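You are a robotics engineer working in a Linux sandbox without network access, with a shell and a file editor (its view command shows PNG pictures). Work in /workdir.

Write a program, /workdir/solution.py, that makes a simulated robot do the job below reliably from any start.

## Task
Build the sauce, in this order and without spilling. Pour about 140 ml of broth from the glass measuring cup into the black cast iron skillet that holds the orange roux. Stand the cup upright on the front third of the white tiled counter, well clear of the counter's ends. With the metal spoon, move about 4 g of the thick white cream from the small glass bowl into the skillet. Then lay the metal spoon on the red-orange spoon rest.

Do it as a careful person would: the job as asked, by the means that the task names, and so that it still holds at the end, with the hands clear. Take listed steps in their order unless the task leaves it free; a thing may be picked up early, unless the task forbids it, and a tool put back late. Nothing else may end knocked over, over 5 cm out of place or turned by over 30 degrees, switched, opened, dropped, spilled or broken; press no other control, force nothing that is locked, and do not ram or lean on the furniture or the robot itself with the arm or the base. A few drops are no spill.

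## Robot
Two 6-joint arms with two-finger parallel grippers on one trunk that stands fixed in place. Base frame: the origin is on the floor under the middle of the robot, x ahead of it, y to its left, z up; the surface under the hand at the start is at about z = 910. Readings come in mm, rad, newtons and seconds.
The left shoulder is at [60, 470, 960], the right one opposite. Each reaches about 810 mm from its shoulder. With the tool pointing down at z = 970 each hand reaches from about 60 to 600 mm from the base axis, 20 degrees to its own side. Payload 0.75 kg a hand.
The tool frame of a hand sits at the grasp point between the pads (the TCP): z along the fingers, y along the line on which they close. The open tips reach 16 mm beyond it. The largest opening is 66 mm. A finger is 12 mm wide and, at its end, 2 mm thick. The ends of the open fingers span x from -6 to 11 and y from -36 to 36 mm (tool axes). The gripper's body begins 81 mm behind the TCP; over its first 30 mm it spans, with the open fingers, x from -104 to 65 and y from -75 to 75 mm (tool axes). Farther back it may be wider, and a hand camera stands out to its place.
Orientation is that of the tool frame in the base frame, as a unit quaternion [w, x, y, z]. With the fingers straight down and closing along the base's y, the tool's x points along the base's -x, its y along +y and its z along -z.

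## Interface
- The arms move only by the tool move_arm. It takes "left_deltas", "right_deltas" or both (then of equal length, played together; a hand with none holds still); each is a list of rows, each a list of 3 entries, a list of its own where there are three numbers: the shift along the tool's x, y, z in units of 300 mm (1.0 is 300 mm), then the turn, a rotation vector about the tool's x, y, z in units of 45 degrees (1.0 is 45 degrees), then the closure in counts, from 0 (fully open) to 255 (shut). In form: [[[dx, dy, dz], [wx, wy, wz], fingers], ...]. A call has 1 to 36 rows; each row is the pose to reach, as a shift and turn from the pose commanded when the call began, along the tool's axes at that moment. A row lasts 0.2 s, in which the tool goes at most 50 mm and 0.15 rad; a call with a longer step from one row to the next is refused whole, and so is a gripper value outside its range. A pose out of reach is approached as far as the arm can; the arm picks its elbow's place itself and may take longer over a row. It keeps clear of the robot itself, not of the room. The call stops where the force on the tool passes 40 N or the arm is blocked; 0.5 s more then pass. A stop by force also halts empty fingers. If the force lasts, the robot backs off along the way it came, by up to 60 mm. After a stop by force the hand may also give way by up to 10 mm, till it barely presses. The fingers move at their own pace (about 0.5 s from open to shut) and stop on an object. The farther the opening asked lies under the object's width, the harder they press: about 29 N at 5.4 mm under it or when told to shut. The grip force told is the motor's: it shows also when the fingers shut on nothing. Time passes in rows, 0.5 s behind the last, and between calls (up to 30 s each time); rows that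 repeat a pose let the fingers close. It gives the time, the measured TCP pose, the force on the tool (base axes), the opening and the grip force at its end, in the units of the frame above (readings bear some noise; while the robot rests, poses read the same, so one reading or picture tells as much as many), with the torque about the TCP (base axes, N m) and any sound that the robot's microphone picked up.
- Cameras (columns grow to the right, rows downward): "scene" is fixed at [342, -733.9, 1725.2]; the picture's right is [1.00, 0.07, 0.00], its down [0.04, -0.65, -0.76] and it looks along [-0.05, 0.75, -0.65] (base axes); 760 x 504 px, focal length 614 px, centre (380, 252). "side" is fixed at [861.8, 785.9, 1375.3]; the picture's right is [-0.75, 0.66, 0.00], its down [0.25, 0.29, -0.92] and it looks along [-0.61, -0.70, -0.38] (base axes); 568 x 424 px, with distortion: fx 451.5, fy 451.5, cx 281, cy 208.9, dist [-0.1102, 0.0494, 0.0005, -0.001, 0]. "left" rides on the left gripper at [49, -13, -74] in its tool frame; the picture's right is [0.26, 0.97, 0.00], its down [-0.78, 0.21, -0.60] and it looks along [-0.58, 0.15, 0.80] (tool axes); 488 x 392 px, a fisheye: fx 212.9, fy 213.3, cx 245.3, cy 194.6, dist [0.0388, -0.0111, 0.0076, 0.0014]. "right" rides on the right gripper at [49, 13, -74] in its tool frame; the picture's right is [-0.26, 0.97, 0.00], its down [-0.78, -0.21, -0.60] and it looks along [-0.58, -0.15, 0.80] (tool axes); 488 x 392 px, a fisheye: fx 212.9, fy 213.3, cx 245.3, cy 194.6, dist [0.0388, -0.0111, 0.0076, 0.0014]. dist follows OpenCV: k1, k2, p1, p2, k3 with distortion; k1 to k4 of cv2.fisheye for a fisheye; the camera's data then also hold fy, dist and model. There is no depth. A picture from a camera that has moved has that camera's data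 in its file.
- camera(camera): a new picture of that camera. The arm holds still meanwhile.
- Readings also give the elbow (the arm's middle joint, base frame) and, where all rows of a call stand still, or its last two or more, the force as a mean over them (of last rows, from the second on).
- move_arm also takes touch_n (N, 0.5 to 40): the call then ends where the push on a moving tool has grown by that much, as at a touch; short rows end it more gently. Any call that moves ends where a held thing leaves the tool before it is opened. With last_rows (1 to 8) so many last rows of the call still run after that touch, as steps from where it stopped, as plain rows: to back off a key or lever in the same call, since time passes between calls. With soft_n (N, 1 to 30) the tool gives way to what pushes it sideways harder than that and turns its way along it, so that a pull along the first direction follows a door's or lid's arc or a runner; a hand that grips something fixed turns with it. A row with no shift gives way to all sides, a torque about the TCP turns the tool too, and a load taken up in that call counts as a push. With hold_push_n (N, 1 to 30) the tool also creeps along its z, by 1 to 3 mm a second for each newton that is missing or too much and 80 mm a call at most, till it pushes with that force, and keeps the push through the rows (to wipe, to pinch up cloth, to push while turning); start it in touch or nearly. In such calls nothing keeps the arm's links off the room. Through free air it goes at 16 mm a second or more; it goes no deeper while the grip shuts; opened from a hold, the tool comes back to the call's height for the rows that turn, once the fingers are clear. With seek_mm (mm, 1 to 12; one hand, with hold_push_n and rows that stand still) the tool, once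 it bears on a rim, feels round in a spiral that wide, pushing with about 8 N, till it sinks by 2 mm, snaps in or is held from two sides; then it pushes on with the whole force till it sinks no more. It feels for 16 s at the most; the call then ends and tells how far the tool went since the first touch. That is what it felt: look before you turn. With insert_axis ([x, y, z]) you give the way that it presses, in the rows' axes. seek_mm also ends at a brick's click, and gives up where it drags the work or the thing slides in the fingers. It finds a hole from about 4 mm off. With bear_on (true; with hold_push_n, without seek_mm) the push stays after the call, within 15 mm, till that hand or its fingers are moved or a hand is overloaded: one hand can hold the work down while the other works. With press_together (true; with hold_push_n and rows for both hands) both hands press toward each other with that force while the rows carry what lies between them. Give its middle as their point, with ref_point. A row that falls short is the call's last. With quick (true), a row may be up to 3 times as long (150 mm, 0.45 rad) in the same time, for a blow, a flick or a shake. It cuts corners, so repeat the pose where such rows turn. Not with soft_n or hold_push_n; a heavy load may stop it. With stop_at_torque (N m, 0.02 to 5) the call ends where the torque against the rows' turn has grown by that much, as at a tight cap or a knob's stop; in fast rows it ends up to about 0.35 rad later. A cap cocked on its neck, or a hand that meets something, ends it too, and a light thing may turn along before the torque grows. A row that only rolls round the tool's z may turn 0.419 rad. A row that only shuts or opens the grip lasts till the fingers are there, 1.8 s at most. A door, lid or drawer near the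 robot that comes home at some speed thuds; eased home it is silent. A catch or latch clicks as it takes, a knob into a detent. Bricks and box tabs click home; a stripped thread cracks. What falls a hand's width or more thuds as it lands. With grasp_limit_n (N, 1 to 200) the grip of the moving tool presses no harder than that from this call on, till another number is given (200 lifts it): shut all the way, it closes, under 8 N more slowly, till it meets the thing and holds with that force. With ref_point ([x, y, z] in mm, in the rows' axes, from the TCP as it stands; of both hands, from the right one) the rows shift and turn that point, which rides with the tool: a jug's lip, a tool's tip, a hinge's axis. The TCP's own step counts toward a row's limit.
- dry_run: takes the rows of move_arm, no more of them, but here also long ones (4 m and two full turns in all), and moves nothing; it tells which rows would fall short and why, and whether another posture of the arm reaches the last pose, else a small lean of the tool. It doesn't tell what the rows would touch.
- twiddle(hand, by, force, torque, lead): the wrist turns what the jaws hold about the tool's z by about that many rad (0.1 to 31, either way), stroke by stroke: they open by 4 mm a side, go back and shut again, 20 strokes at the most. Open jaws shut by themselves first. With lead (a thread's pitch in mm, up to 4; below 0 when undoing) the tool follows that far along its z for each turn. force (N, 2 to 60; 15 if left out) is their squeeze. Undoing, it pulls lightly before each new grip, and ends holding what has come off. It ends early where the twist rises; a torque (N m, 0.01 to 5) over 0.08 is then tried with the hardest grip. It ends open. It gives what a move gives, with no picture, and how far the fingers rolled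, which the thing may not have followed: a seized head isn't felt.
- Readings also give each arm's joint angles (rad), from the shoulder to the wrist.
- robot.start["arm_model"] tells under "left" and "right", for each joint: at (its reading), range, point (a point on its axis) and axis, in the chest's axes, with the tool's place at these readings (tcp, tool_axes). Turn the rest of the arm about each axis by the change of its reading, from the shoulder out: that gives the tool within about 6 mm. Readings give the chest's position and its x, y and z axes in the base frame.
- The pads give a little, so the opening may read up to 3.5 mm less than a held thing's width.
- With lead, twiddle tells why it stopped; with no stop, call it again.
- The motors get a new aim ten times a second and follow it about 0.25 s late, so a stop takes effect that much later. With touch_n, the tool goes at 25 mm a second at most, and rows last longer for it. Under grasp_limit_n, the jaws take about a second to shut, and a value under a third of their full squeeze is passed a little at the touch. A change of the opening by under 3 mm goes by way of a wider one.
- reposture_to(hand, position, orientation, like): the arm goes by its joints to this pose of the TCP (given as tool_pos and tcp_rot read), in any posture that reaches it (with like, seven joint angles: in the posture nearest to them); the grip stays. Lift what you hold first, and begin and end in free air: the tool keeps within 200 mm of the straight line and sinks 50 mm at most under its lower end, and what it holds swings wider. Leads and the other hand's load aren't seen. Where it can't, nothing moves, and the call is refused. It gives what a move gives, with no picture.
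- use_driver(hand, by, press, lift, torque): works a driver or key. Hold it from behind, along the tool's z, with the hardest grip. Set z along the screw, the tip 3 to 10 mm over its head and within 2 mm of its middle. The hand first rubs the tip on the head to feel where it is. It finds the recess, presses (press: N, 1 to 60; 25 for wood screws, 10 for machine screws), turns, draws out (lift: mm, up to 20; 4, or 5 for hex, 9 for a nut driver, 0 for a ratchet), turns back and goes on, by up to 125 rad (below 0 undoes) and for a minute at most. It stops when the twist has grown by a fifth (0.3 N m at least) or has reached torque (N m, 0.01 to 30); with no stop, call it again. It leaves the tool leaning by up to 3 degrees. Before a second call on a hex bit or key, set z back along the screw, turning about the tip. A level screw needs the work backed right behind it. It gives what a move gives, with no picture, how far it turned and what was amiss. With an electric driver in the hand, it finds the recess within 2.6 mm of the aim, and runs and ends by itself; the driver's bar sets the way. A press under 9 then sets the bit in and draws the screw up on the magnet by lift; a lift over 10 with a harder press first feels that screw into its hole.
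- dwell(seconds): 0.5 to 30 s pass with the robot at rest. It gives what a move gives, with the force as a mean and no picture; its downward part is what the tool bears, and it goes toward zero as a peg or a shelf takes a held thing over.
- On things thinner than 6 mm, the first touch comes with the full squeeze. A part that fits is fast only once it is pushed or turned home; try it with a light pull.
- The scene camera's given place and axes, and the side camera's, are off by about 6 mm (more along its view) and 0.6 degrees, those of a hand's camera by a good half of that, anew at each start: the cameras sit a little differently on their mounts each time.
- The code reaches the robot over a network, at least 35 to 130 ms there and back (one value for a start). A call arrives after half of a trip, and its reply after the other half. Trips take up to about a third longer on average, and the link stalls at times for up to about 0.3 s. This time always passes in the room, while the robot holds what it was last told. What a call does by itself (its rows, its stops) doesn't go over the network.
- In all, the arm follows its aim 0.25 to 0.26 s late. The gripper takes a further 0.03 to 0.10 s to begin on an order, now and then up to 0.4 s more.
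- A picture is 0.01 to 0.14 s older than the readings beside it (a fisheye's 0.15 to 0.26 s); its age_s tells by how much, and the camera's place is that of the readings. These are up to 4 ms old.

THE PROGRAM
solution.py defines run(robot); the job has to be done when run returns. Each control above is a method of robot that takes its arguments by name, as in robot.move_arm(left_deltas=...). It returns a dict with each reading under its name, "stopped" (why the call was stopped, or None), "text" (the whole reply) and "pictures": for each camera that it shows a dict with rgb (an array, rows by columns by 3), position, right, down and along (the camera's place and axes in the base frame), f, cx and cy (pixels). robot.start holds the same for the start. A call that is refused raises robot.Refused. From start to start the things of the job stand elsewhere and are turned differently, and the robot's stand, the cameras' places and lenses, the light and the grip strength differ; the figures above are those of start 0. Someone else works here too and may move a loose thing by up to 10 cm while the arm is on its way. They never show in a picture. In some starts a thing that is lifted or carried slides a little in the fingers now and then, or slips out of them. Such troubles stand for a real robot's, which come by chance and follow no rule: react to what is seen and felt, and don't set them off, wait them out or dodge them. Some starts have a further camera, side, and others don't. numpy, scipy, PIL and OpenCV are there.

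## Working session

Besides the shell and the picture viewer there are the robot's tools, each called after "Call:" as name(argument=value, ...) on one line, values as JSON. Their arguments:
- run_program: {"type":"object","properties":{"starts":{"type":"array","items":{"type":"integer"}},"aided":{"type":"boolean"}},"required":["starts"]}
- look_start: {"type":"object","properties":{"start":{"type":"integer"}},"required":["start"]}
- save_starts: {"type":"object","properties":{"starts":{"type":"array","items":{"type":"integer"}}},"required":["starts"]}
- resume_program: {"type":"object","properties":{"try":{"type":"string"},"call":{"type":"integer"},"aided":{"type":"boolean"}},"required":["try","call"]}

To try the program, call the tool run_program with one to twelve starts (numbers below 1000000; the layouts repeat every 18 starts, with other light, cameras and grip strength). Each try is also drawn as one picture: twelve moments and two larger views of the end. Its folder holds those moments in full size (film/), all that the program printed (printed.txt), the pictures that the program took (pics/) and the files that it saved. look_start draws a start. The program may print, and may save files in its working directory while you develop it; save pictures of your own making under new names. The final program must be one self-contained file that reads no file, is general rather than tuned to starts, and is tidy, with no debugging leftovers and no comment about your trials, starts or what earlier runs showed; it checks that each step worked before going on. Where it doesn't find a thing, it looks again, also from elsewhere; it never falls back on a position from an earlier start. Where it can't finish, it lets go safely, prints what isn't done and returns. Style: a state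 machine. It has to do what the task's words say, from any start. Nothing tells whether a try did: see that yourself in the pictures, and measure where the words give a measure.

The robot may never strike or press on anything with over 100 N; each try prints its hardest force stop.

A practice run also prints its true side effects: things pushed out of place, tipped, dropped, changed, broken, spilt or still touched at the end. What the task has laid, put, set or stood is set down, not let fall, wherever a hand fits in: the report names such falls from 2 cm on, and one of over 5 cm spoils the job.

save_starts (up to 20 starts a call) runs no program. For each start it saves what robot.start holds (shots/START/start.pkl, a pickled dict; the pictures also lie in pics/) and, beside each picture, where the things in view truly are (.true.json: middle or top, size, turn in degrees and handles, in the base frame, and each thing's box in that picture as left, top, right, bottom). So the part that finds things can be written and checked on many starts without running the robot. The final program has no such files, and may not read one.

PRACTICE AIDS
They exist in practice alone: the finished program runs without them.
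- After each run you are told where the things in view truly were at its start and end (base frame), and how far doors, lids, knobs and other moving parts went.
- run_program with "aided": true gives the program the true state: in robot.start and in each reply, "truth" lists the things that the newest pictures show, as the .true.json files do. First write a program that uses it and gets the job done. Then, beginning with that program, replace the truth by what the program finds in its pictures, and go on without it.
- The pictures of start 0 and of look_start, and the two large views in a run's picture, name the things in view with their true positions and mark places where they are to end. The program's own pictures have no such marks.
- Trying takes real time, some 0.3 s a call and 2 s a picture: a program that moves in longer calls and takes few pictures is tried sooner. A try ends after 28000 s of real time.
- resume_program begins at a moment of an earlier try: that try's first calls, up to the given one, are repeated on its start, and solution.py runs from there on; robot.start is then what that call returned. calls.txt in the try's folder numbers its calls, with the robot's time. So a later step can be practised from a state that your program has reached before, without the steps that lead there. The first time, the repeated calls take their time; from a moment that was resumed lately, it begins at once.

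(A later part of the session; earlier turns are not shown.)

```bash
cd /workdir; ls; wc -l src/*.py; cat build.sh; cat src/g_job.py
```

```text
build.sh
dev
pics
runs
shots
solution.py
src
src_v1
src_v2
start0
  177 src/a_base.py
  282 src/b_arm.py
  148 src/c_fit.py
  128 src/d_cup.py
  130 src/e_find.py
   59 src/f_spoon.py
  573 src/g_job.py
   69 src/x1.py
   40 src/x2.py
   36 src/x3.py
   19 src/x4.py
   17 src/x5.py
   26 src/x6.py
   34 src/x7.py
   80 src/z_rec.py
   20 src/z_res.py
 1838 total
#!/bin/sh
cd /workdir/src; cat a_base.py c_fit.py e_find.py b_arm.py d_cup.py f_spoon.py g_job.py "$@" > ../solution.py


# ---------------------------------------------------------------- the job

SURVEY = [((370, 420, 1150), -10, 86, 0), ((350, 260, 1150), 20, 45, 50), ((350, 140, 1150), -30, 84, -20),
          ((350, 130, 1150), -100, 48, -120), ((400, 290, 1150), -30, 42, -160), ((360, 330, 1150), -20, 90, -100)]
SURVEY_SHIFTS = [(0, 0, 0), (-40, 70, 10), (10, -25, -20)]
TRIES = 5


class Job:
    """The state machine: each state does one step, checks it, and returns the next state."""

    def __init__(self, robot):
        self.robot = robot
        self.right, self.left = Arm(robot, "right"), Arm(robot, "left")
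        self.cup = self.pan = self.left_pan = self.spoon = self.bowl = self.rest = self.cup_place = None
        self.cup_hold = self.spoon_hold = self.first_level = self.dip_z = None
        self.level, self.lip_setback, self.load, self.cream = 70.0, 0.0, 0.0, 0.0
        self.undone = ["the broth is not poured", "the cup is not stood at the front of the counter",
                       "the cream is not in the skillet", "the spoon is not on its rest"]

    def run(self):
        state, visits, failures = self.find_spoon, Counter(), Counter()
        while state is not None:
            visits[state.__name__] += 1
            try:
                if visits[state.__name__] > 3 * TRIES:
                    raise Trouble("the job makes no headway")
                state = state()
            except (Trouble, self.robot.Refused) as trouble:
                print(f"{state.__name__}: {trouble}")
                failures[state.__name__] += 1
                resume = self.let_go()
                tries = 2 if state in (self.find_cup, self.find_spoon) else TRIES
                state = resume if failures[state.__name__] < tries else None
        print("Not done: " + "; ".join(self.undone) + "." if self.undone else "The sauce is built.")

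    def let_go(self):
        """Puts down what a hand holds, clears the hand, and tells from which state the job can go on."""
        for _ in range(3):
            try:
                (self.put_spoon_back if self.cup_done() else self.put_cup_down)()
                break
            except (Trouble, self.robot.Refused) as trouble:
                print(f"while letting go: {trouble}")
        return self.find_spoon if self.cup_done() or self.spoon is None else self.find_cup

    # ------------------------------------------------------------ looking and moving

    def park(self, arm):
        arm.swing(Pose([280, arm.chain.shoulder[1], 1160], tool_axes(0, 90)))

    def rise(self, arm):
        if arm.goal().pos[2] < COUNTER_Z + 120:
            arm.go(arm.goal() @ Pose([0, 0, -60]))
        arm.grip = OPEN
        arm.lift(220)

    def survey(self, arm, *shapes):
        """Views of the counter on the arm's side, and the things in them; if one is missing, from elsewhere."""
        side = np.sign(arm.chain.shoulder[1])
        self.park(self.left if arm is self.right else self.right)
        for shift in SURVEY_SHIFTS:
            views = []
            for place, yaw, pitch, roll in SURVEY:
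                arm.swing(Pose(np.add(place, shift) * [1, side, 1], tool_axes(side * yaw, pitch, side * roll)))
                views.append(arm.look())
            try:
                if not arm.calibrated:
                    arm.calibrate(views)
                return views, *(self.find(shape, views) for shape in shapes)
            except Trouble as trouble:
                print(f"survey: {trouble}")
        raise Trouble(f"looking again on the {arm.side} has not helped")

    @staticmethod
    def find(shape, views, guess=None, enough=0.6):
        best = max((shape.sight(view, guess, enough) for view in views), key=lambda sighting: sighting.sureness)
        if best.sureness < SURE:
            raise Trouble(f"the {shape.name} is not seen")
        return best.pose

    @staticmethod
    def hover(arm, place, short, height, pitch):
        """Brings the camera, uppermost on the hand, to a height over a place or so far short of it."""
        yaw = bearing(place - arm.chain.shoulder)
        eye = place - short * heading(yaw) + height * UP
        arm.swing(Pose.placing(arm.mount.pos, eye, tool_axes(yaw + np.copysign(20, arm.aim[5]), pitch, 180)), 0.7)

    @staticmethod
    def within_wrist_range(arm, poses_at):
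        """The least turn away from the ideal heading at which the wrist reaches all of some poses on one side."""
        for swerve in sorted(range(-16, 17), key=abs):
            solutions = [arm.solve(pose, 0.07) for pose in poses_at(swerve)]
            if all(angles is not None for angles in solutions) and np.ptp([q[5] for q in solutions]) < 2:
                return swerve
        raise Trouble(f"it is out of the {arm.side} arm's reach")

    # ------------------------------------------------------------ the broth

    def poured(self):
        return cup_volume(self.first_level or self.level) - cup_volume(self.level)

    def broth_missing(self):
        return self.poured() < 0.88 * BROTH_ML

    def cup_done(self):
        return len(self.undone) <= 2

    def find_cup(self):
        views, self.pan, self.cup = self.survey(self.right, pan_shape(self.poured()), cup_shape(self.level))
        if self.cup_place is None:
            self.cup_place = place_for_cup(views, self.cup, self.pan)
        return self.check_pan

    def check_pan(self):
        """Looks at the skillet with both hands; the left one stays, to watch it while the cup hides it."""
        self.hover(self.right, self.pan.pos, 120, 270, 50)
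        self.hover(self.left, self.pan.pos, 150, 290, 48)
        self.pan = self.find(pan_shape(self.poured()), [self.right.look()], self.pan)
        self.left_pan = self.find(pan_shape(self.poured()), [self.left.look()], self.pan)
        dbg('pan', self.pan.pos, self.left_pan.pos)
        return self.check_cup

    def check_cup(self):
        """Looks straight down on the standing cup, to see what is left to do with it."""
        for _ in range(3):
            self.hover(self.right, self.cup.pos, 0, 255, 72)
            view = self.right.look()
            self.cup = self.find(cup_shape(self.level), [view], self.cup)
            if apart(self.cup.pos, view.pose.pos) < 25:
                break
        self.cup, self.level = measure_standing_cup(view, self.cup, self.level)
        self.first_level = self.first_level or self.level
        dbg('standing', self.cup.pos, self.cup.yaw, self.level, self.poured())
        if self.broth_missing() or apart(self.cup.pos, self.cup_place) > 50:
            return self.take_cup
        print(f"{self.poured():.0f} ml of broth are poured, and the cup stands upright.")
        self.undone = self.undone[-2:]
        self.park(self.right)
        return self.take_spoon

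    def take_cup(self):
        arm, shape = self.right, cup_shape(self.level)

        def grasp(swerve, back=0.0):
            return self.cup @ Pose.about(CUP_BAR, attitude(swerve)) @ CUP_GRASP @ Pose([0, 0, -back])

        swerve = self.within_wrist_range(arm, lambda turned: [grasp(turned), grasp(turned, 100)])
        if abs(arm.solve(grasp(swerve, 100))[5] - arm.aim[5]) > 1:
            arm.swing(grasp(swerve, 100).shifted(100 * UP))
        for back, grip in ((100, OPEN), (50, AJAR)):
            arm.grip = grip
            arm.go(grasp(swerve, back))
            arm.settle(3)
            seen = shape.sight(arm.look(), self.cup, 0.4)
            dbg('before', seen.sureness, seen.pose.pos - self.cup.pos, swerve)
            if seen.sureness < 0.35 or apart(seen.pose.pos, self.cup.pos) > 12:
                self.cup = seen.pose if seen.sureness > SURE else self.cup
                self.rise(arm)
                return self.check_cup
            self.cup = Pose(seen.pose.pos, self.cup.rot)
        for push in (8, 13, 18):
            arm.go(grasp(swerve).shifted(push * heading(self.cup.yaw)), step=10, learn=False)
            arm.set_grip(SHUT, 5)
            if 2.5 < arm.width() <= 4.9:
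                break
            arm.set_grip(AJAR)
        else:
            raise Trouble("the cup's handle does not come to lie behind the pads")
        hold = (Pose.about(CUP_BAR, attitude(swerve)) @ CUP_GRASP).inverse()
        seen = measure_held_cup(arm.look(), hold, self.level, 0.2, CUP_BAR, [2, 1, 2, 3, 0.4, 0.3])
        dbg('held', seen.support, seen.hold.inverse()(FINGERTIP), seen.level)
        self.cup_hold = seen.hold if seen.support > 0.42 else hold
        self.cup = standing((arm.goal() @ self.cup_hold).pos, (arm.goal() @ self.cup_hold).yaw)
        self.carry_cup(self.cup.pos + 30 * UP, self.cup.yaw, step=10)
        self.watch_cup()
        if abs((CUP_GRASP @ self.cup_hold).pitch) > 8:
            raise Trouble("the cup hangs askew in the fingers")
        self.carry_cup(self.cup.pos + 80 * UP, self.cup.yaw, step=20)
        return self.pour if self.broth_missing() else self.stand_cup

    def carry_cup(self, place, yaw, **options):
        self.right.go(Pose(place, attitude(yaw)) @ self.cup_hold.inverse(), **options)

    def feel_cup(self):
        if not 1.5 < self.right.width() < 6.2:
            raise Trouble("the cup's handle has slipped from behind the pads")

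    def watch_cup(self, level_spread=0.5):
        """Looks at the held cup, notes how far it has slid, and gives the broth's level."""
        self.feel_cup()
        view = self.right.look()
        seen = track_held_cup(view, self.cup_hold, self.level, level_spread)
        dbg('watch', seen.support, self.right.width(), seen.hold.inverse()(FINGERTIP), (view.tool @ seen.hold).pitch, (CUP_GRASP @ seen.hold).pitch, self.level, seen.level)
        if seen.support < 0.42:
            return self.level
        self.cup_hold = seen.hold
        return seen.level

    def watch_pan(self):
        """Takes note if the skillet has been moved since the left hand last saw it."""
        view = self.left.look().without((self.right.pose() @ self.cup_hold)(CUP_BODY))
        before, self.left_pan = self.left_pan, self.find(pan_shape(self.poured()), [view], self.left_pan)
        shift = (self.left_pan.pos - before.pos) * [1, 1, 0]
        dbg('pan shift', shift)
        self.pan = self.pan.shifted(shift)
        return np.linalg.norm(shift) > 8

    def cup_tilt(self):
        return (self.right.goal() @ self.cup_hold).pitch

    def cup_heading(self, place):
        return bearing(place - self.right.chain.shoulder) + np.copysign(13, self.right.aim[5])

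    def pouring(self, tilt):
        """The tool's pose with the cup's lip over the skillet and its foot clear of the skillet's rim and handle."""
        yaw, angle = self.cup_heading(self.pan.pos), np.radians(tilt)
        lip = self.pan.pos - self.lip_setback * heading(yaw) + (64 + 96 * np.cos(angle) - 19 * np.sin(angle)) * UP
        return Pose.placing(CUP_LIP, lip, attitude(yaw, tilt)) @ self.cup_hold.inverse()

    def bring_cup_over_pan(self):
        """Holds the cup upright, with its lip as near to the skillet's middle as the wrist can pour from."""
        for _ in range(3):
            self.feel_cup()
            for self.lip_setback in range(20, 86, 5):
                if self.right.solve(self.pouring(51), 0.02) is not None:
                    break
            dbg('setback', self.lip_setback)
            self.right.go(self.pouring(0).shifted(8 * UP), step=25)
            if not self.watch_pan():
                return
        raise Trouble("the skillet does not stay where it was seen")

    def tip_cup(self, tilt, rate, hold=1):
        """Tips the cup to a tilt, at about so many degrees a second."""
        start = self.cup_tilt()
        rows = int(abs(tilt - start) / rate * 5) + 2
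        self.right.trace([self.pouring(start + (tilt - start) * t) for t in ease(rows)], hold=hold)

    def pour(self):
        """Pours most of the broth at once and the rest in small steps, reading the level after each."""
        self.bring_cup_over_pan()
        self.feel_cup()
        self.tip_cup(tilt_keeping(self.level) - 5, 12)
        self.watch_cup()
        tilt, hold = tilt_keeping(cup_level(cup_volume(self.level) - 0.85 * (BROTH_ML - self.poured()))), 8
        for _ in range(12):
            self.tip_cup(tilt, 6, hold)
            reached = (self.right.pose() @ self.cup_hold).pitch
            self.level = min(self.level, level_kept(reached))
            self.level = self.watch_cup(3)
            missing = BROTH_ML - self.poured()
            dbg('tilted', tilt, reached, self.level, self.poured())
            if missing < 7:
                break
            tilt, hold = self.cup_tilt() + min(2.6, (missing - 4) / 13), 4
        self.tip_cup(0, 14)
        return self.stand_cup

    def stand_cup(self):
        if apart(self.cup_place, self.pan.pos) < 200:
            self.cup_place[1] = self.pan.pos[1] - 200
        self.cup = standing(self.cup_place)
        self.put_cup_down()
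        return self.check_cup

    def put_cup_down(self):
        """Sets the held cup upright at the place of self.cup, and takes the hand off it."""
        arm = self.right
        if self.cup_hold is not None and arm.width() > 1.5:
            if self.cup_tilt() > 12:
                self.tip_cup(0, 14)
            place, yaw = self.cup.pos, self.cup_heading(self.cup.pos)
            self.carry_cup(place + 80 * UP, yaw, step=25)
            self.carry_cup(place + 30 * UP, yaw, step=20)
            with suppress(Trouble):
                self.level = self.watch_cup(2)
            self.carry_cup(place + 12 * UP, yaw, step=12)
            with suppress(Trouble):
                self.carry_cup(place - 4 * UP, yaw, step=6, learn=False)
            self.cup = standing(place, yaw)
        self.cup_hold = None
        if arm.grip == SHUT:
            arm.set_grip(AJAR)
            arm.go(arm.goal() @ Pose([0, 0, -50]), step=20)
        self.rise(arm)

    # ------------------------------------------------------------ the cream

    def cream_missing(self):
        return self.cream < 0.7 * CREAM_G

    def find_spoon(self):
        _, self.spoon, self.rest, self.bowl = self.survey(self.left, SPOON, REST, BOWL)
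        return self.take_spoon if self.cup_done() else self.find_cup

    def at_spoon(self, spoon, height, grasp=SPOON_GRASP):
        """The tool's pose for a spoon that lies so, or above it, turned as little as the wrist needs."""
        arm = self.left

        def poses_at(swerve):
            tool = spoon @ Pose.about(SPOON_PINCH, attitude(swerve)) @ grasp
            return [tool, arm.raised(tool, 130)]

        tool = poses_at(self.within_wrist_range(arm, poses_at))[0]
        return arm.raised(tool, height) if height > 0 else tool.shifted(height * UP)

    def move_left(self, goal, **options):
        """Goes straight where the wrist's range allows it, and else round by the joints, high up."""
        arm = self.left
        end = arm.solve(goal)
        if end is None or abs(end[5] - arm.aim[5]) > 0.8 or arm.goal().angle_to(goal) > 0.8:
            arm.lift(145)
            arm.swing(arm.raised(goal, COUNTER_Z + 145 - goal.pos[2]), 0.7)
        arm.go(goal, **options)

    def vessels(self):
        return [(self.bowl.pos, 58, 45), (self.left_pan.pos, 130, 52)]

    def room_for(self, spoon, grasp):
        return clearance((spoon @ grasp)(NARROW_HAND), self.vessels())

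    def lies_well(self, spoon, margin):
        """Whether the hand has the room and the reach to lift a spoon that lies so."""
        tools = (spoon @ Pose.about(SPOON_PINCH, attitude(swerve)) @ SPOON_GRASP for swerve in (0, 15))
        return (min(clearance(spoon(SPOON_BODY), self.vessels()), self.room_for(spoon, SPOON_GRASP)) > margin
                and any(self.left.solve(tool.shifted((30 + 2 * margin) * UP), 0.07) is not None for tool in tools))

    def choose_grasp(self):
        """The proper grasp if the spoon lies well; else the least leaning one that keeps off bowl and skillet."""
        if self.lies_well(self.spoon, 4):
            return SPOON_GRASP
        for grasp in sorted(SPOON_PULLS, key=lambda each: -min(6, self.room_for(self.spoon, each))):
            with suppress(Trouble):
                self.at_spoon(self.spoon, 0, grasp)
                if self.room_for(self.spoon, grasp) > -4:
                    return grasp
        raise Trouble("the hand cannot get at the spoon")

    def look_at_spoon(self, height, grasp):
        """Looks at the lying spoon from a height; tells whether it still lies where it did."""
        arm = self.left
        arm.grip = OPEN if height > 100 else NARROW
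        self.move_left(self.at_spoon(self.spoon, height, grasp))
        arm.settle(4 if height > 20 else 1.5)
        view = arm.look()
        if height > 100:
            with suppress(Trouble):
                self.bowl = self.find(BOWL, [view], self.bowl, 0.4)
        seen = SPOON.sight(view, self.spoon)
        dbg('lying', height, seen.sureness, seen.pose.pos, seen.pose.yaw, self.bowl.pos, self.room_for(seen.pose, grasp), ([SPOON_GRASP] + SPOON_PULLS).index(grasp))
        if seen.sureness < SURE:
            if height > 100:
                raise Trouble("the spoon is not seen")
            return False
        before, self.spoon = self.spoon, seen.pose
        return apart(before.pos, self.spoon.pos) < (20 if height > 100 else 8) and before.angle_to(self.spoon) < 0.2

    def take_spoon(self):
        """Comes down on the spoon in stages, and begins again from above if it has been moved."""
        for _ in range(5):
            self.left.lift(130)
            if not self.look_at_spoon(130, self.choose_grasp()):
                continue
            grasp = self.choose_grasp()
            if all(self.look_at_spoon(height, grasp) for height in ([45, 16] if grasp is SPOON_GRASP else [45])):
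                return self.pinch_spoon if grasp is SPOON_GRASP else self.pull_spoon_clear(grasp)
        raise Trouble("the spoon does not stay where it was seen")

    def pull_spoon_clear(self, grasp):
        """Draws the spoon, with a leaning hand, to the nearest place where it can be taken properly."""
        arm, front = self.left, self.cup_place[0] - CUP_SETBACK
        rest = [(self.rest([x, 0, 0]), radius, 20) for x, radius in REST_DRUMS]
        for shift in sorted(grid(range(-90, 91, 10), range(-90, 91, 10), [0]), key=np.linalg.norm):
            spoon = self.spoon.shifted(shift)
            if spoon.pos[0] > front + 55 and clearance(spoon(SPOON_BODY), rest) > 3 and self.lies_well(spoon, 14):
                break
        else:
            raise Trouble("there is no room to take the spoon")
        dbg('pull', shift)
        tool = self.at_spoon(self.spoon, 0, grasp)
        arm.go(tool, step=10)
        arm.settle(1.5)
        arm.set_grip(SHUT, 4)
        arm.go(tool.shifted(shift + 4 * UP), step=10)
        arm.go(tool.shifted(shift), learn=False)
        self.spoon = spoon
        self.put_spoon_back()
        return self.take_spoon

    def pinch_spoon(self):
        """Shuts the fingers on the spoon's neck, each time lower, until it lies behind the pads; then lifts it."""
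        arm, height = self.left, 0.0
        for _ in range(5):
            arm.go(self.at_spoon(self.spoon, height), step=8)
            arm.settle(1.2)
            arm.set_grip(SHUT, 4)
            if arm.width() < 3.8:
                break
            height += 2 if arm.width() > 7 else -1.6
            arm.set_grip(NARROW)
        else:
            raise Trouble("the spoon's neck does not come to lie behind the pads")
        self.spoon_hold = SPOON_GRASP.inverse()
        arm.go(arm.goal().shifted(18 * UP), step=12)
        self.watch_spoon(SPOON_SLIDE[1:])
        arm.lift(135)
        return self.scoop if self.cream_missing() else self.lay_spoon

    def watch_spoon(self, spreads=SPOON_SLIDE):
        """Looks at the held spoon and notes how far it has slid; gives the view, and the view without the spoon."""
        if not 2.2 < self.left.width() < 4.3:
            raise Trouble("the spoon's neck is not behind the pads")
        view = self.left.look()
        for spread in spreads:
            hold, support = measure_held_spoon(view, self.spoon_hold, spread)
            if support > 0.65:
                break
        dbg('spoon', support, self.left.width(), (SPOON_GRASP @ hold)(SPOON_TIP), (SPOON_GRASP @ hold).pitch, np.degrees(turn_vector((SPOON_GRASP @ hold).rot))[0])
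        if support < 0.45 or abs((SPOON_GRASP @ hold).pitch) > 10:
            raise Trouble("the spoon has turned in the fingers")
        self.spoon_hold = hold
        return view, view.without(*[(view.tool @ hold)(outline.points) for outline in SPOON.outlines])

    def spooning(self, point, place, yaw, tilt, roll=0.0):
        """The tool's pose with a point of the spoon at a place."""
        return Pose.placing(point, place, attitude(yaw, tilt, roll)) @ self.spoon_hold.inverse()

    def spoon_heading(self, place):
        return bearing(place - self.left.chain.shoulder) + 34

    def in_bowl(self, ahead, height, tilt):
        """The tool's pose with the spoon's tip so far beyond the bowl's middle and so high over the cream."""
        yaw = self.spoon_heading(self.bowl.pos)
        return self.spooning(SPOON_TIP, self.bowl.pos + ahead * heading(yaw) + (CREAM_Z + height) * UP, yaw, tilt)

    def over(self, place, tilt, roll=0.0):
        """The tool's pose with the spoon's head well over a place on the counter."""
        return self.spooning(SPOON_DISH, place + 115 * UP, self.spoon_heading(place) - 0.5 * roll, tilt, roll)

    def watch_bowl(self):
        """Brings the spoon's tip close over the cream, and makes sure of the bowl's place on the way."""
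        for _ in range(3):
            if self.dip_z is None:
                self.move_left(self.over(self.bowl.pos + 75 * heading(self.spoon_heading(self.bowl.pos) + 90), 8))
                self.bowl = self.find(BOWL, [self.watch_spoon()[1]], self.bowl, 0.4)
                self.left.go(self.in_bowl(26, 60, 25), about=self.spoon_hold(SPOON_TIP), hold=0, learn=False)
            self.left.go(self.in_bowl(26, 16, 30), about=self.spoon_hold(SPOON_TIP))
            seen = BOWL.fit(self.watch_spoon()[1], self.bowl)
            dbg('bowl', seen.support, seen.pose.pos - self.bowl.pos)
            if seen.support > 0.35:
                self.bowl = seen.pose
                self.dip_z = self.dip_z or self.bowl.pos[2] + CREAM_Z - DIP_DEPTH
                return
            self.dip_z = None
        raise Trouble("the bowl does not stay where it was seen")

    def dip(self):
        """Dips the spoon, raises its tip to dip_z, and brings it out briskly, as the cream slides off a slow one."""
        arm, depth = self.left, float(np.clip(self.bowl.pos[2] + CREAM_Z - self.dip_z, 3, 15))
        arm.trace([self.in_bowl(26 + 3 * t, 16 - (19 + depth) * t, 30) for t in [*ease(5), 1, 1]]
                  + [self.in_bowl(29, 3 * t - 3 - depth, 30) for t in ease(3)], hold=3, learn=False)
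        dbg('dipped', self.dip_z, (arm.pose() @ self.spoon_hold)(SPOON_TIP)[2], self.bowl.pos[2] + CREAM_Z)
        arm.trace([self.in_bowl(30, 45 - depth, 22), self.in_bowl(32, 55, 3), self.in_bowl(33, 68, -8),
                   self.in_bowl(33, 76, -14)], hold=7, learn=False, quick=True)

    def scoop(self):
        """Dips the spoon, each time deeper or less deep, until it bears the cream that is missing."""
        wanted, self.dip_z = CREAM_G - self.cream, None
        for attempt in range(8):
            self.watch_bowl()
            self.dip()
            self.load = cream_on_spoon(self.watch_spoon()[0], self.spoon_hold)
            dbg('load', self.load)
            if abs(self.load - wanted) < 0.7 + 0.06 * attempt:
                return self.drop_cream
            self.dip_z += float(np.clip((self.load - wanted) / GRAMS_PER_MM, -2, 2))
        raise Trouble("the spoon does not take up the right amount of cream")

    def carry_spoon(self, place, tilt, roll=0.0, **options):
        self.left.go(self.over(place, tilt, roll), about=self.spoon_hold(SPOON_DISH), **{"swivel": 0.13, **options})

    def empty_spoon(self, place):
        """Rolls the spoon on its side over a place until the cream has dropped off."""
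        for _ in range(3):
            self.carry_spoon(place, 0, 90, hold=16)
            self.carry_spoon(place, -5, swivel=0.28, quick=True)
            self.load = cream_on_spoon(self.watch_spoon()[0], self.spoon_hold)
            if self.load < 0.5:
                return
        raise Trouble("the cream does not leave the spoon")

    def drop_cream(self):
        for _ in range(3):
            before = self.left_pan.pos
            place = before - 42 * unit((before - self.left.chain.shoulder) * [1, 1, 0])
            self.carry_spoon(place, -8)
            view, around = self.watch_spoon()
            self.left_pan = self.find(pan_shape(self.poured()), [around], self.left_pan, 0.3)
            dbg('pan', self.left_pan.pos - before)
            if apart(before, self.left_pan.pos) < 20:
                break
        else:
            raise Trouble("the skillet does not stay where it was seen")
        self.load = (self.load + (cream_on_spoon(view, self.spoon_hold) or self.load)) / 2
        dbg('load', self.load)
        self.cream += self.load
        self.empty_spoon(place)
        if self.cream_missing():
            return self.scoop
        print(f"{self.cream:.1f} g of cream are in the skillet.")
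        self.undone = self.undone[-1:]
        return self.lay_spoon

    def laying_grasp(self):
        """The tool on the spoon, at its first slant: a spoon that has turned is turned back by what it is laid on."""
        return Pose.placing(FINGERTIP, self.spoon_hold.inverse()(FINGERTIP), SPOON_GRASP.rot)

    def lay_spoon(self):
        arm, heights = self.left, [130, 55]
        for _ in range(8):
            self.move_left(self.at_spoon(self.rest, heights[0], self.laying_grasp()))
            _, around = self.watch_spoon()
            before, self.rest = self.rest, self.find(REST, [around], self.rest, 0.3)
            if apart(before.pos, self.rest.pos) > 25 or before.angle_to(self.rest) > 0.2:
                arm.lift(140)
                heights = [130, 55]
            elif len(heights) > 1:
                heights.pop(0)
            else:
                break
        else:
            raise Trouble("the spoon rest does not stay where it was seen")
        self.spoon = self.rest.shifted(4 * UP)
        self.put_spoon_back()
        return self.check_spoon

    def put_spoon_back(self):
        """Lays the held spoon at the pose of self.spoon, and takes the hand off it."""
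        arm = self.left
        if self.spoon_hold is not None and arm.width() > 0.8:
            if self.load > 0.5:
                self.load = 0.0
                self.carry_spoon(self.bowl.pos, -8)
                self.empty_spoon(self.bowl.pos)
            grasp = self.laying_grasp()
            if apart(arm.goal().pos, self.spoon.pos) > 50:
                self.move_left(self.at_spoon(self.spoon, 130, grasp))
            arm.go(self.at_spoon(self.spoon, 22, grasp), step=15)
            with suppress(Trouble):
                arm.go(self.at_spoon(self.spoon, -1, grasp), step=8, learn=False)
        self.spoon_hold = None
        if arm.grip == SHUT:
            arm.set_grip(185)
        arm.lift(70, step=15)
        arm.grip = OPEN
        arm.lift(150)

    def check_spoon(self):
        view = self.left.look()
        self.rest, self.spoon = self.find(REST, [view], self.rest), self.find(SPOON, [view], self.spoon)
        lying = self.rest.inverse() @ self.spoon
        if np.hypot(*lying.pos[:2]) > 25 or abs(lying.yaw) > 15:
            raise Trouble("the spoon does not lie on its rest")
        self.undone = []
        with suppress(Trouble):
            self.park(self.left)


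def run(robot):
    Job(robot).run()
```

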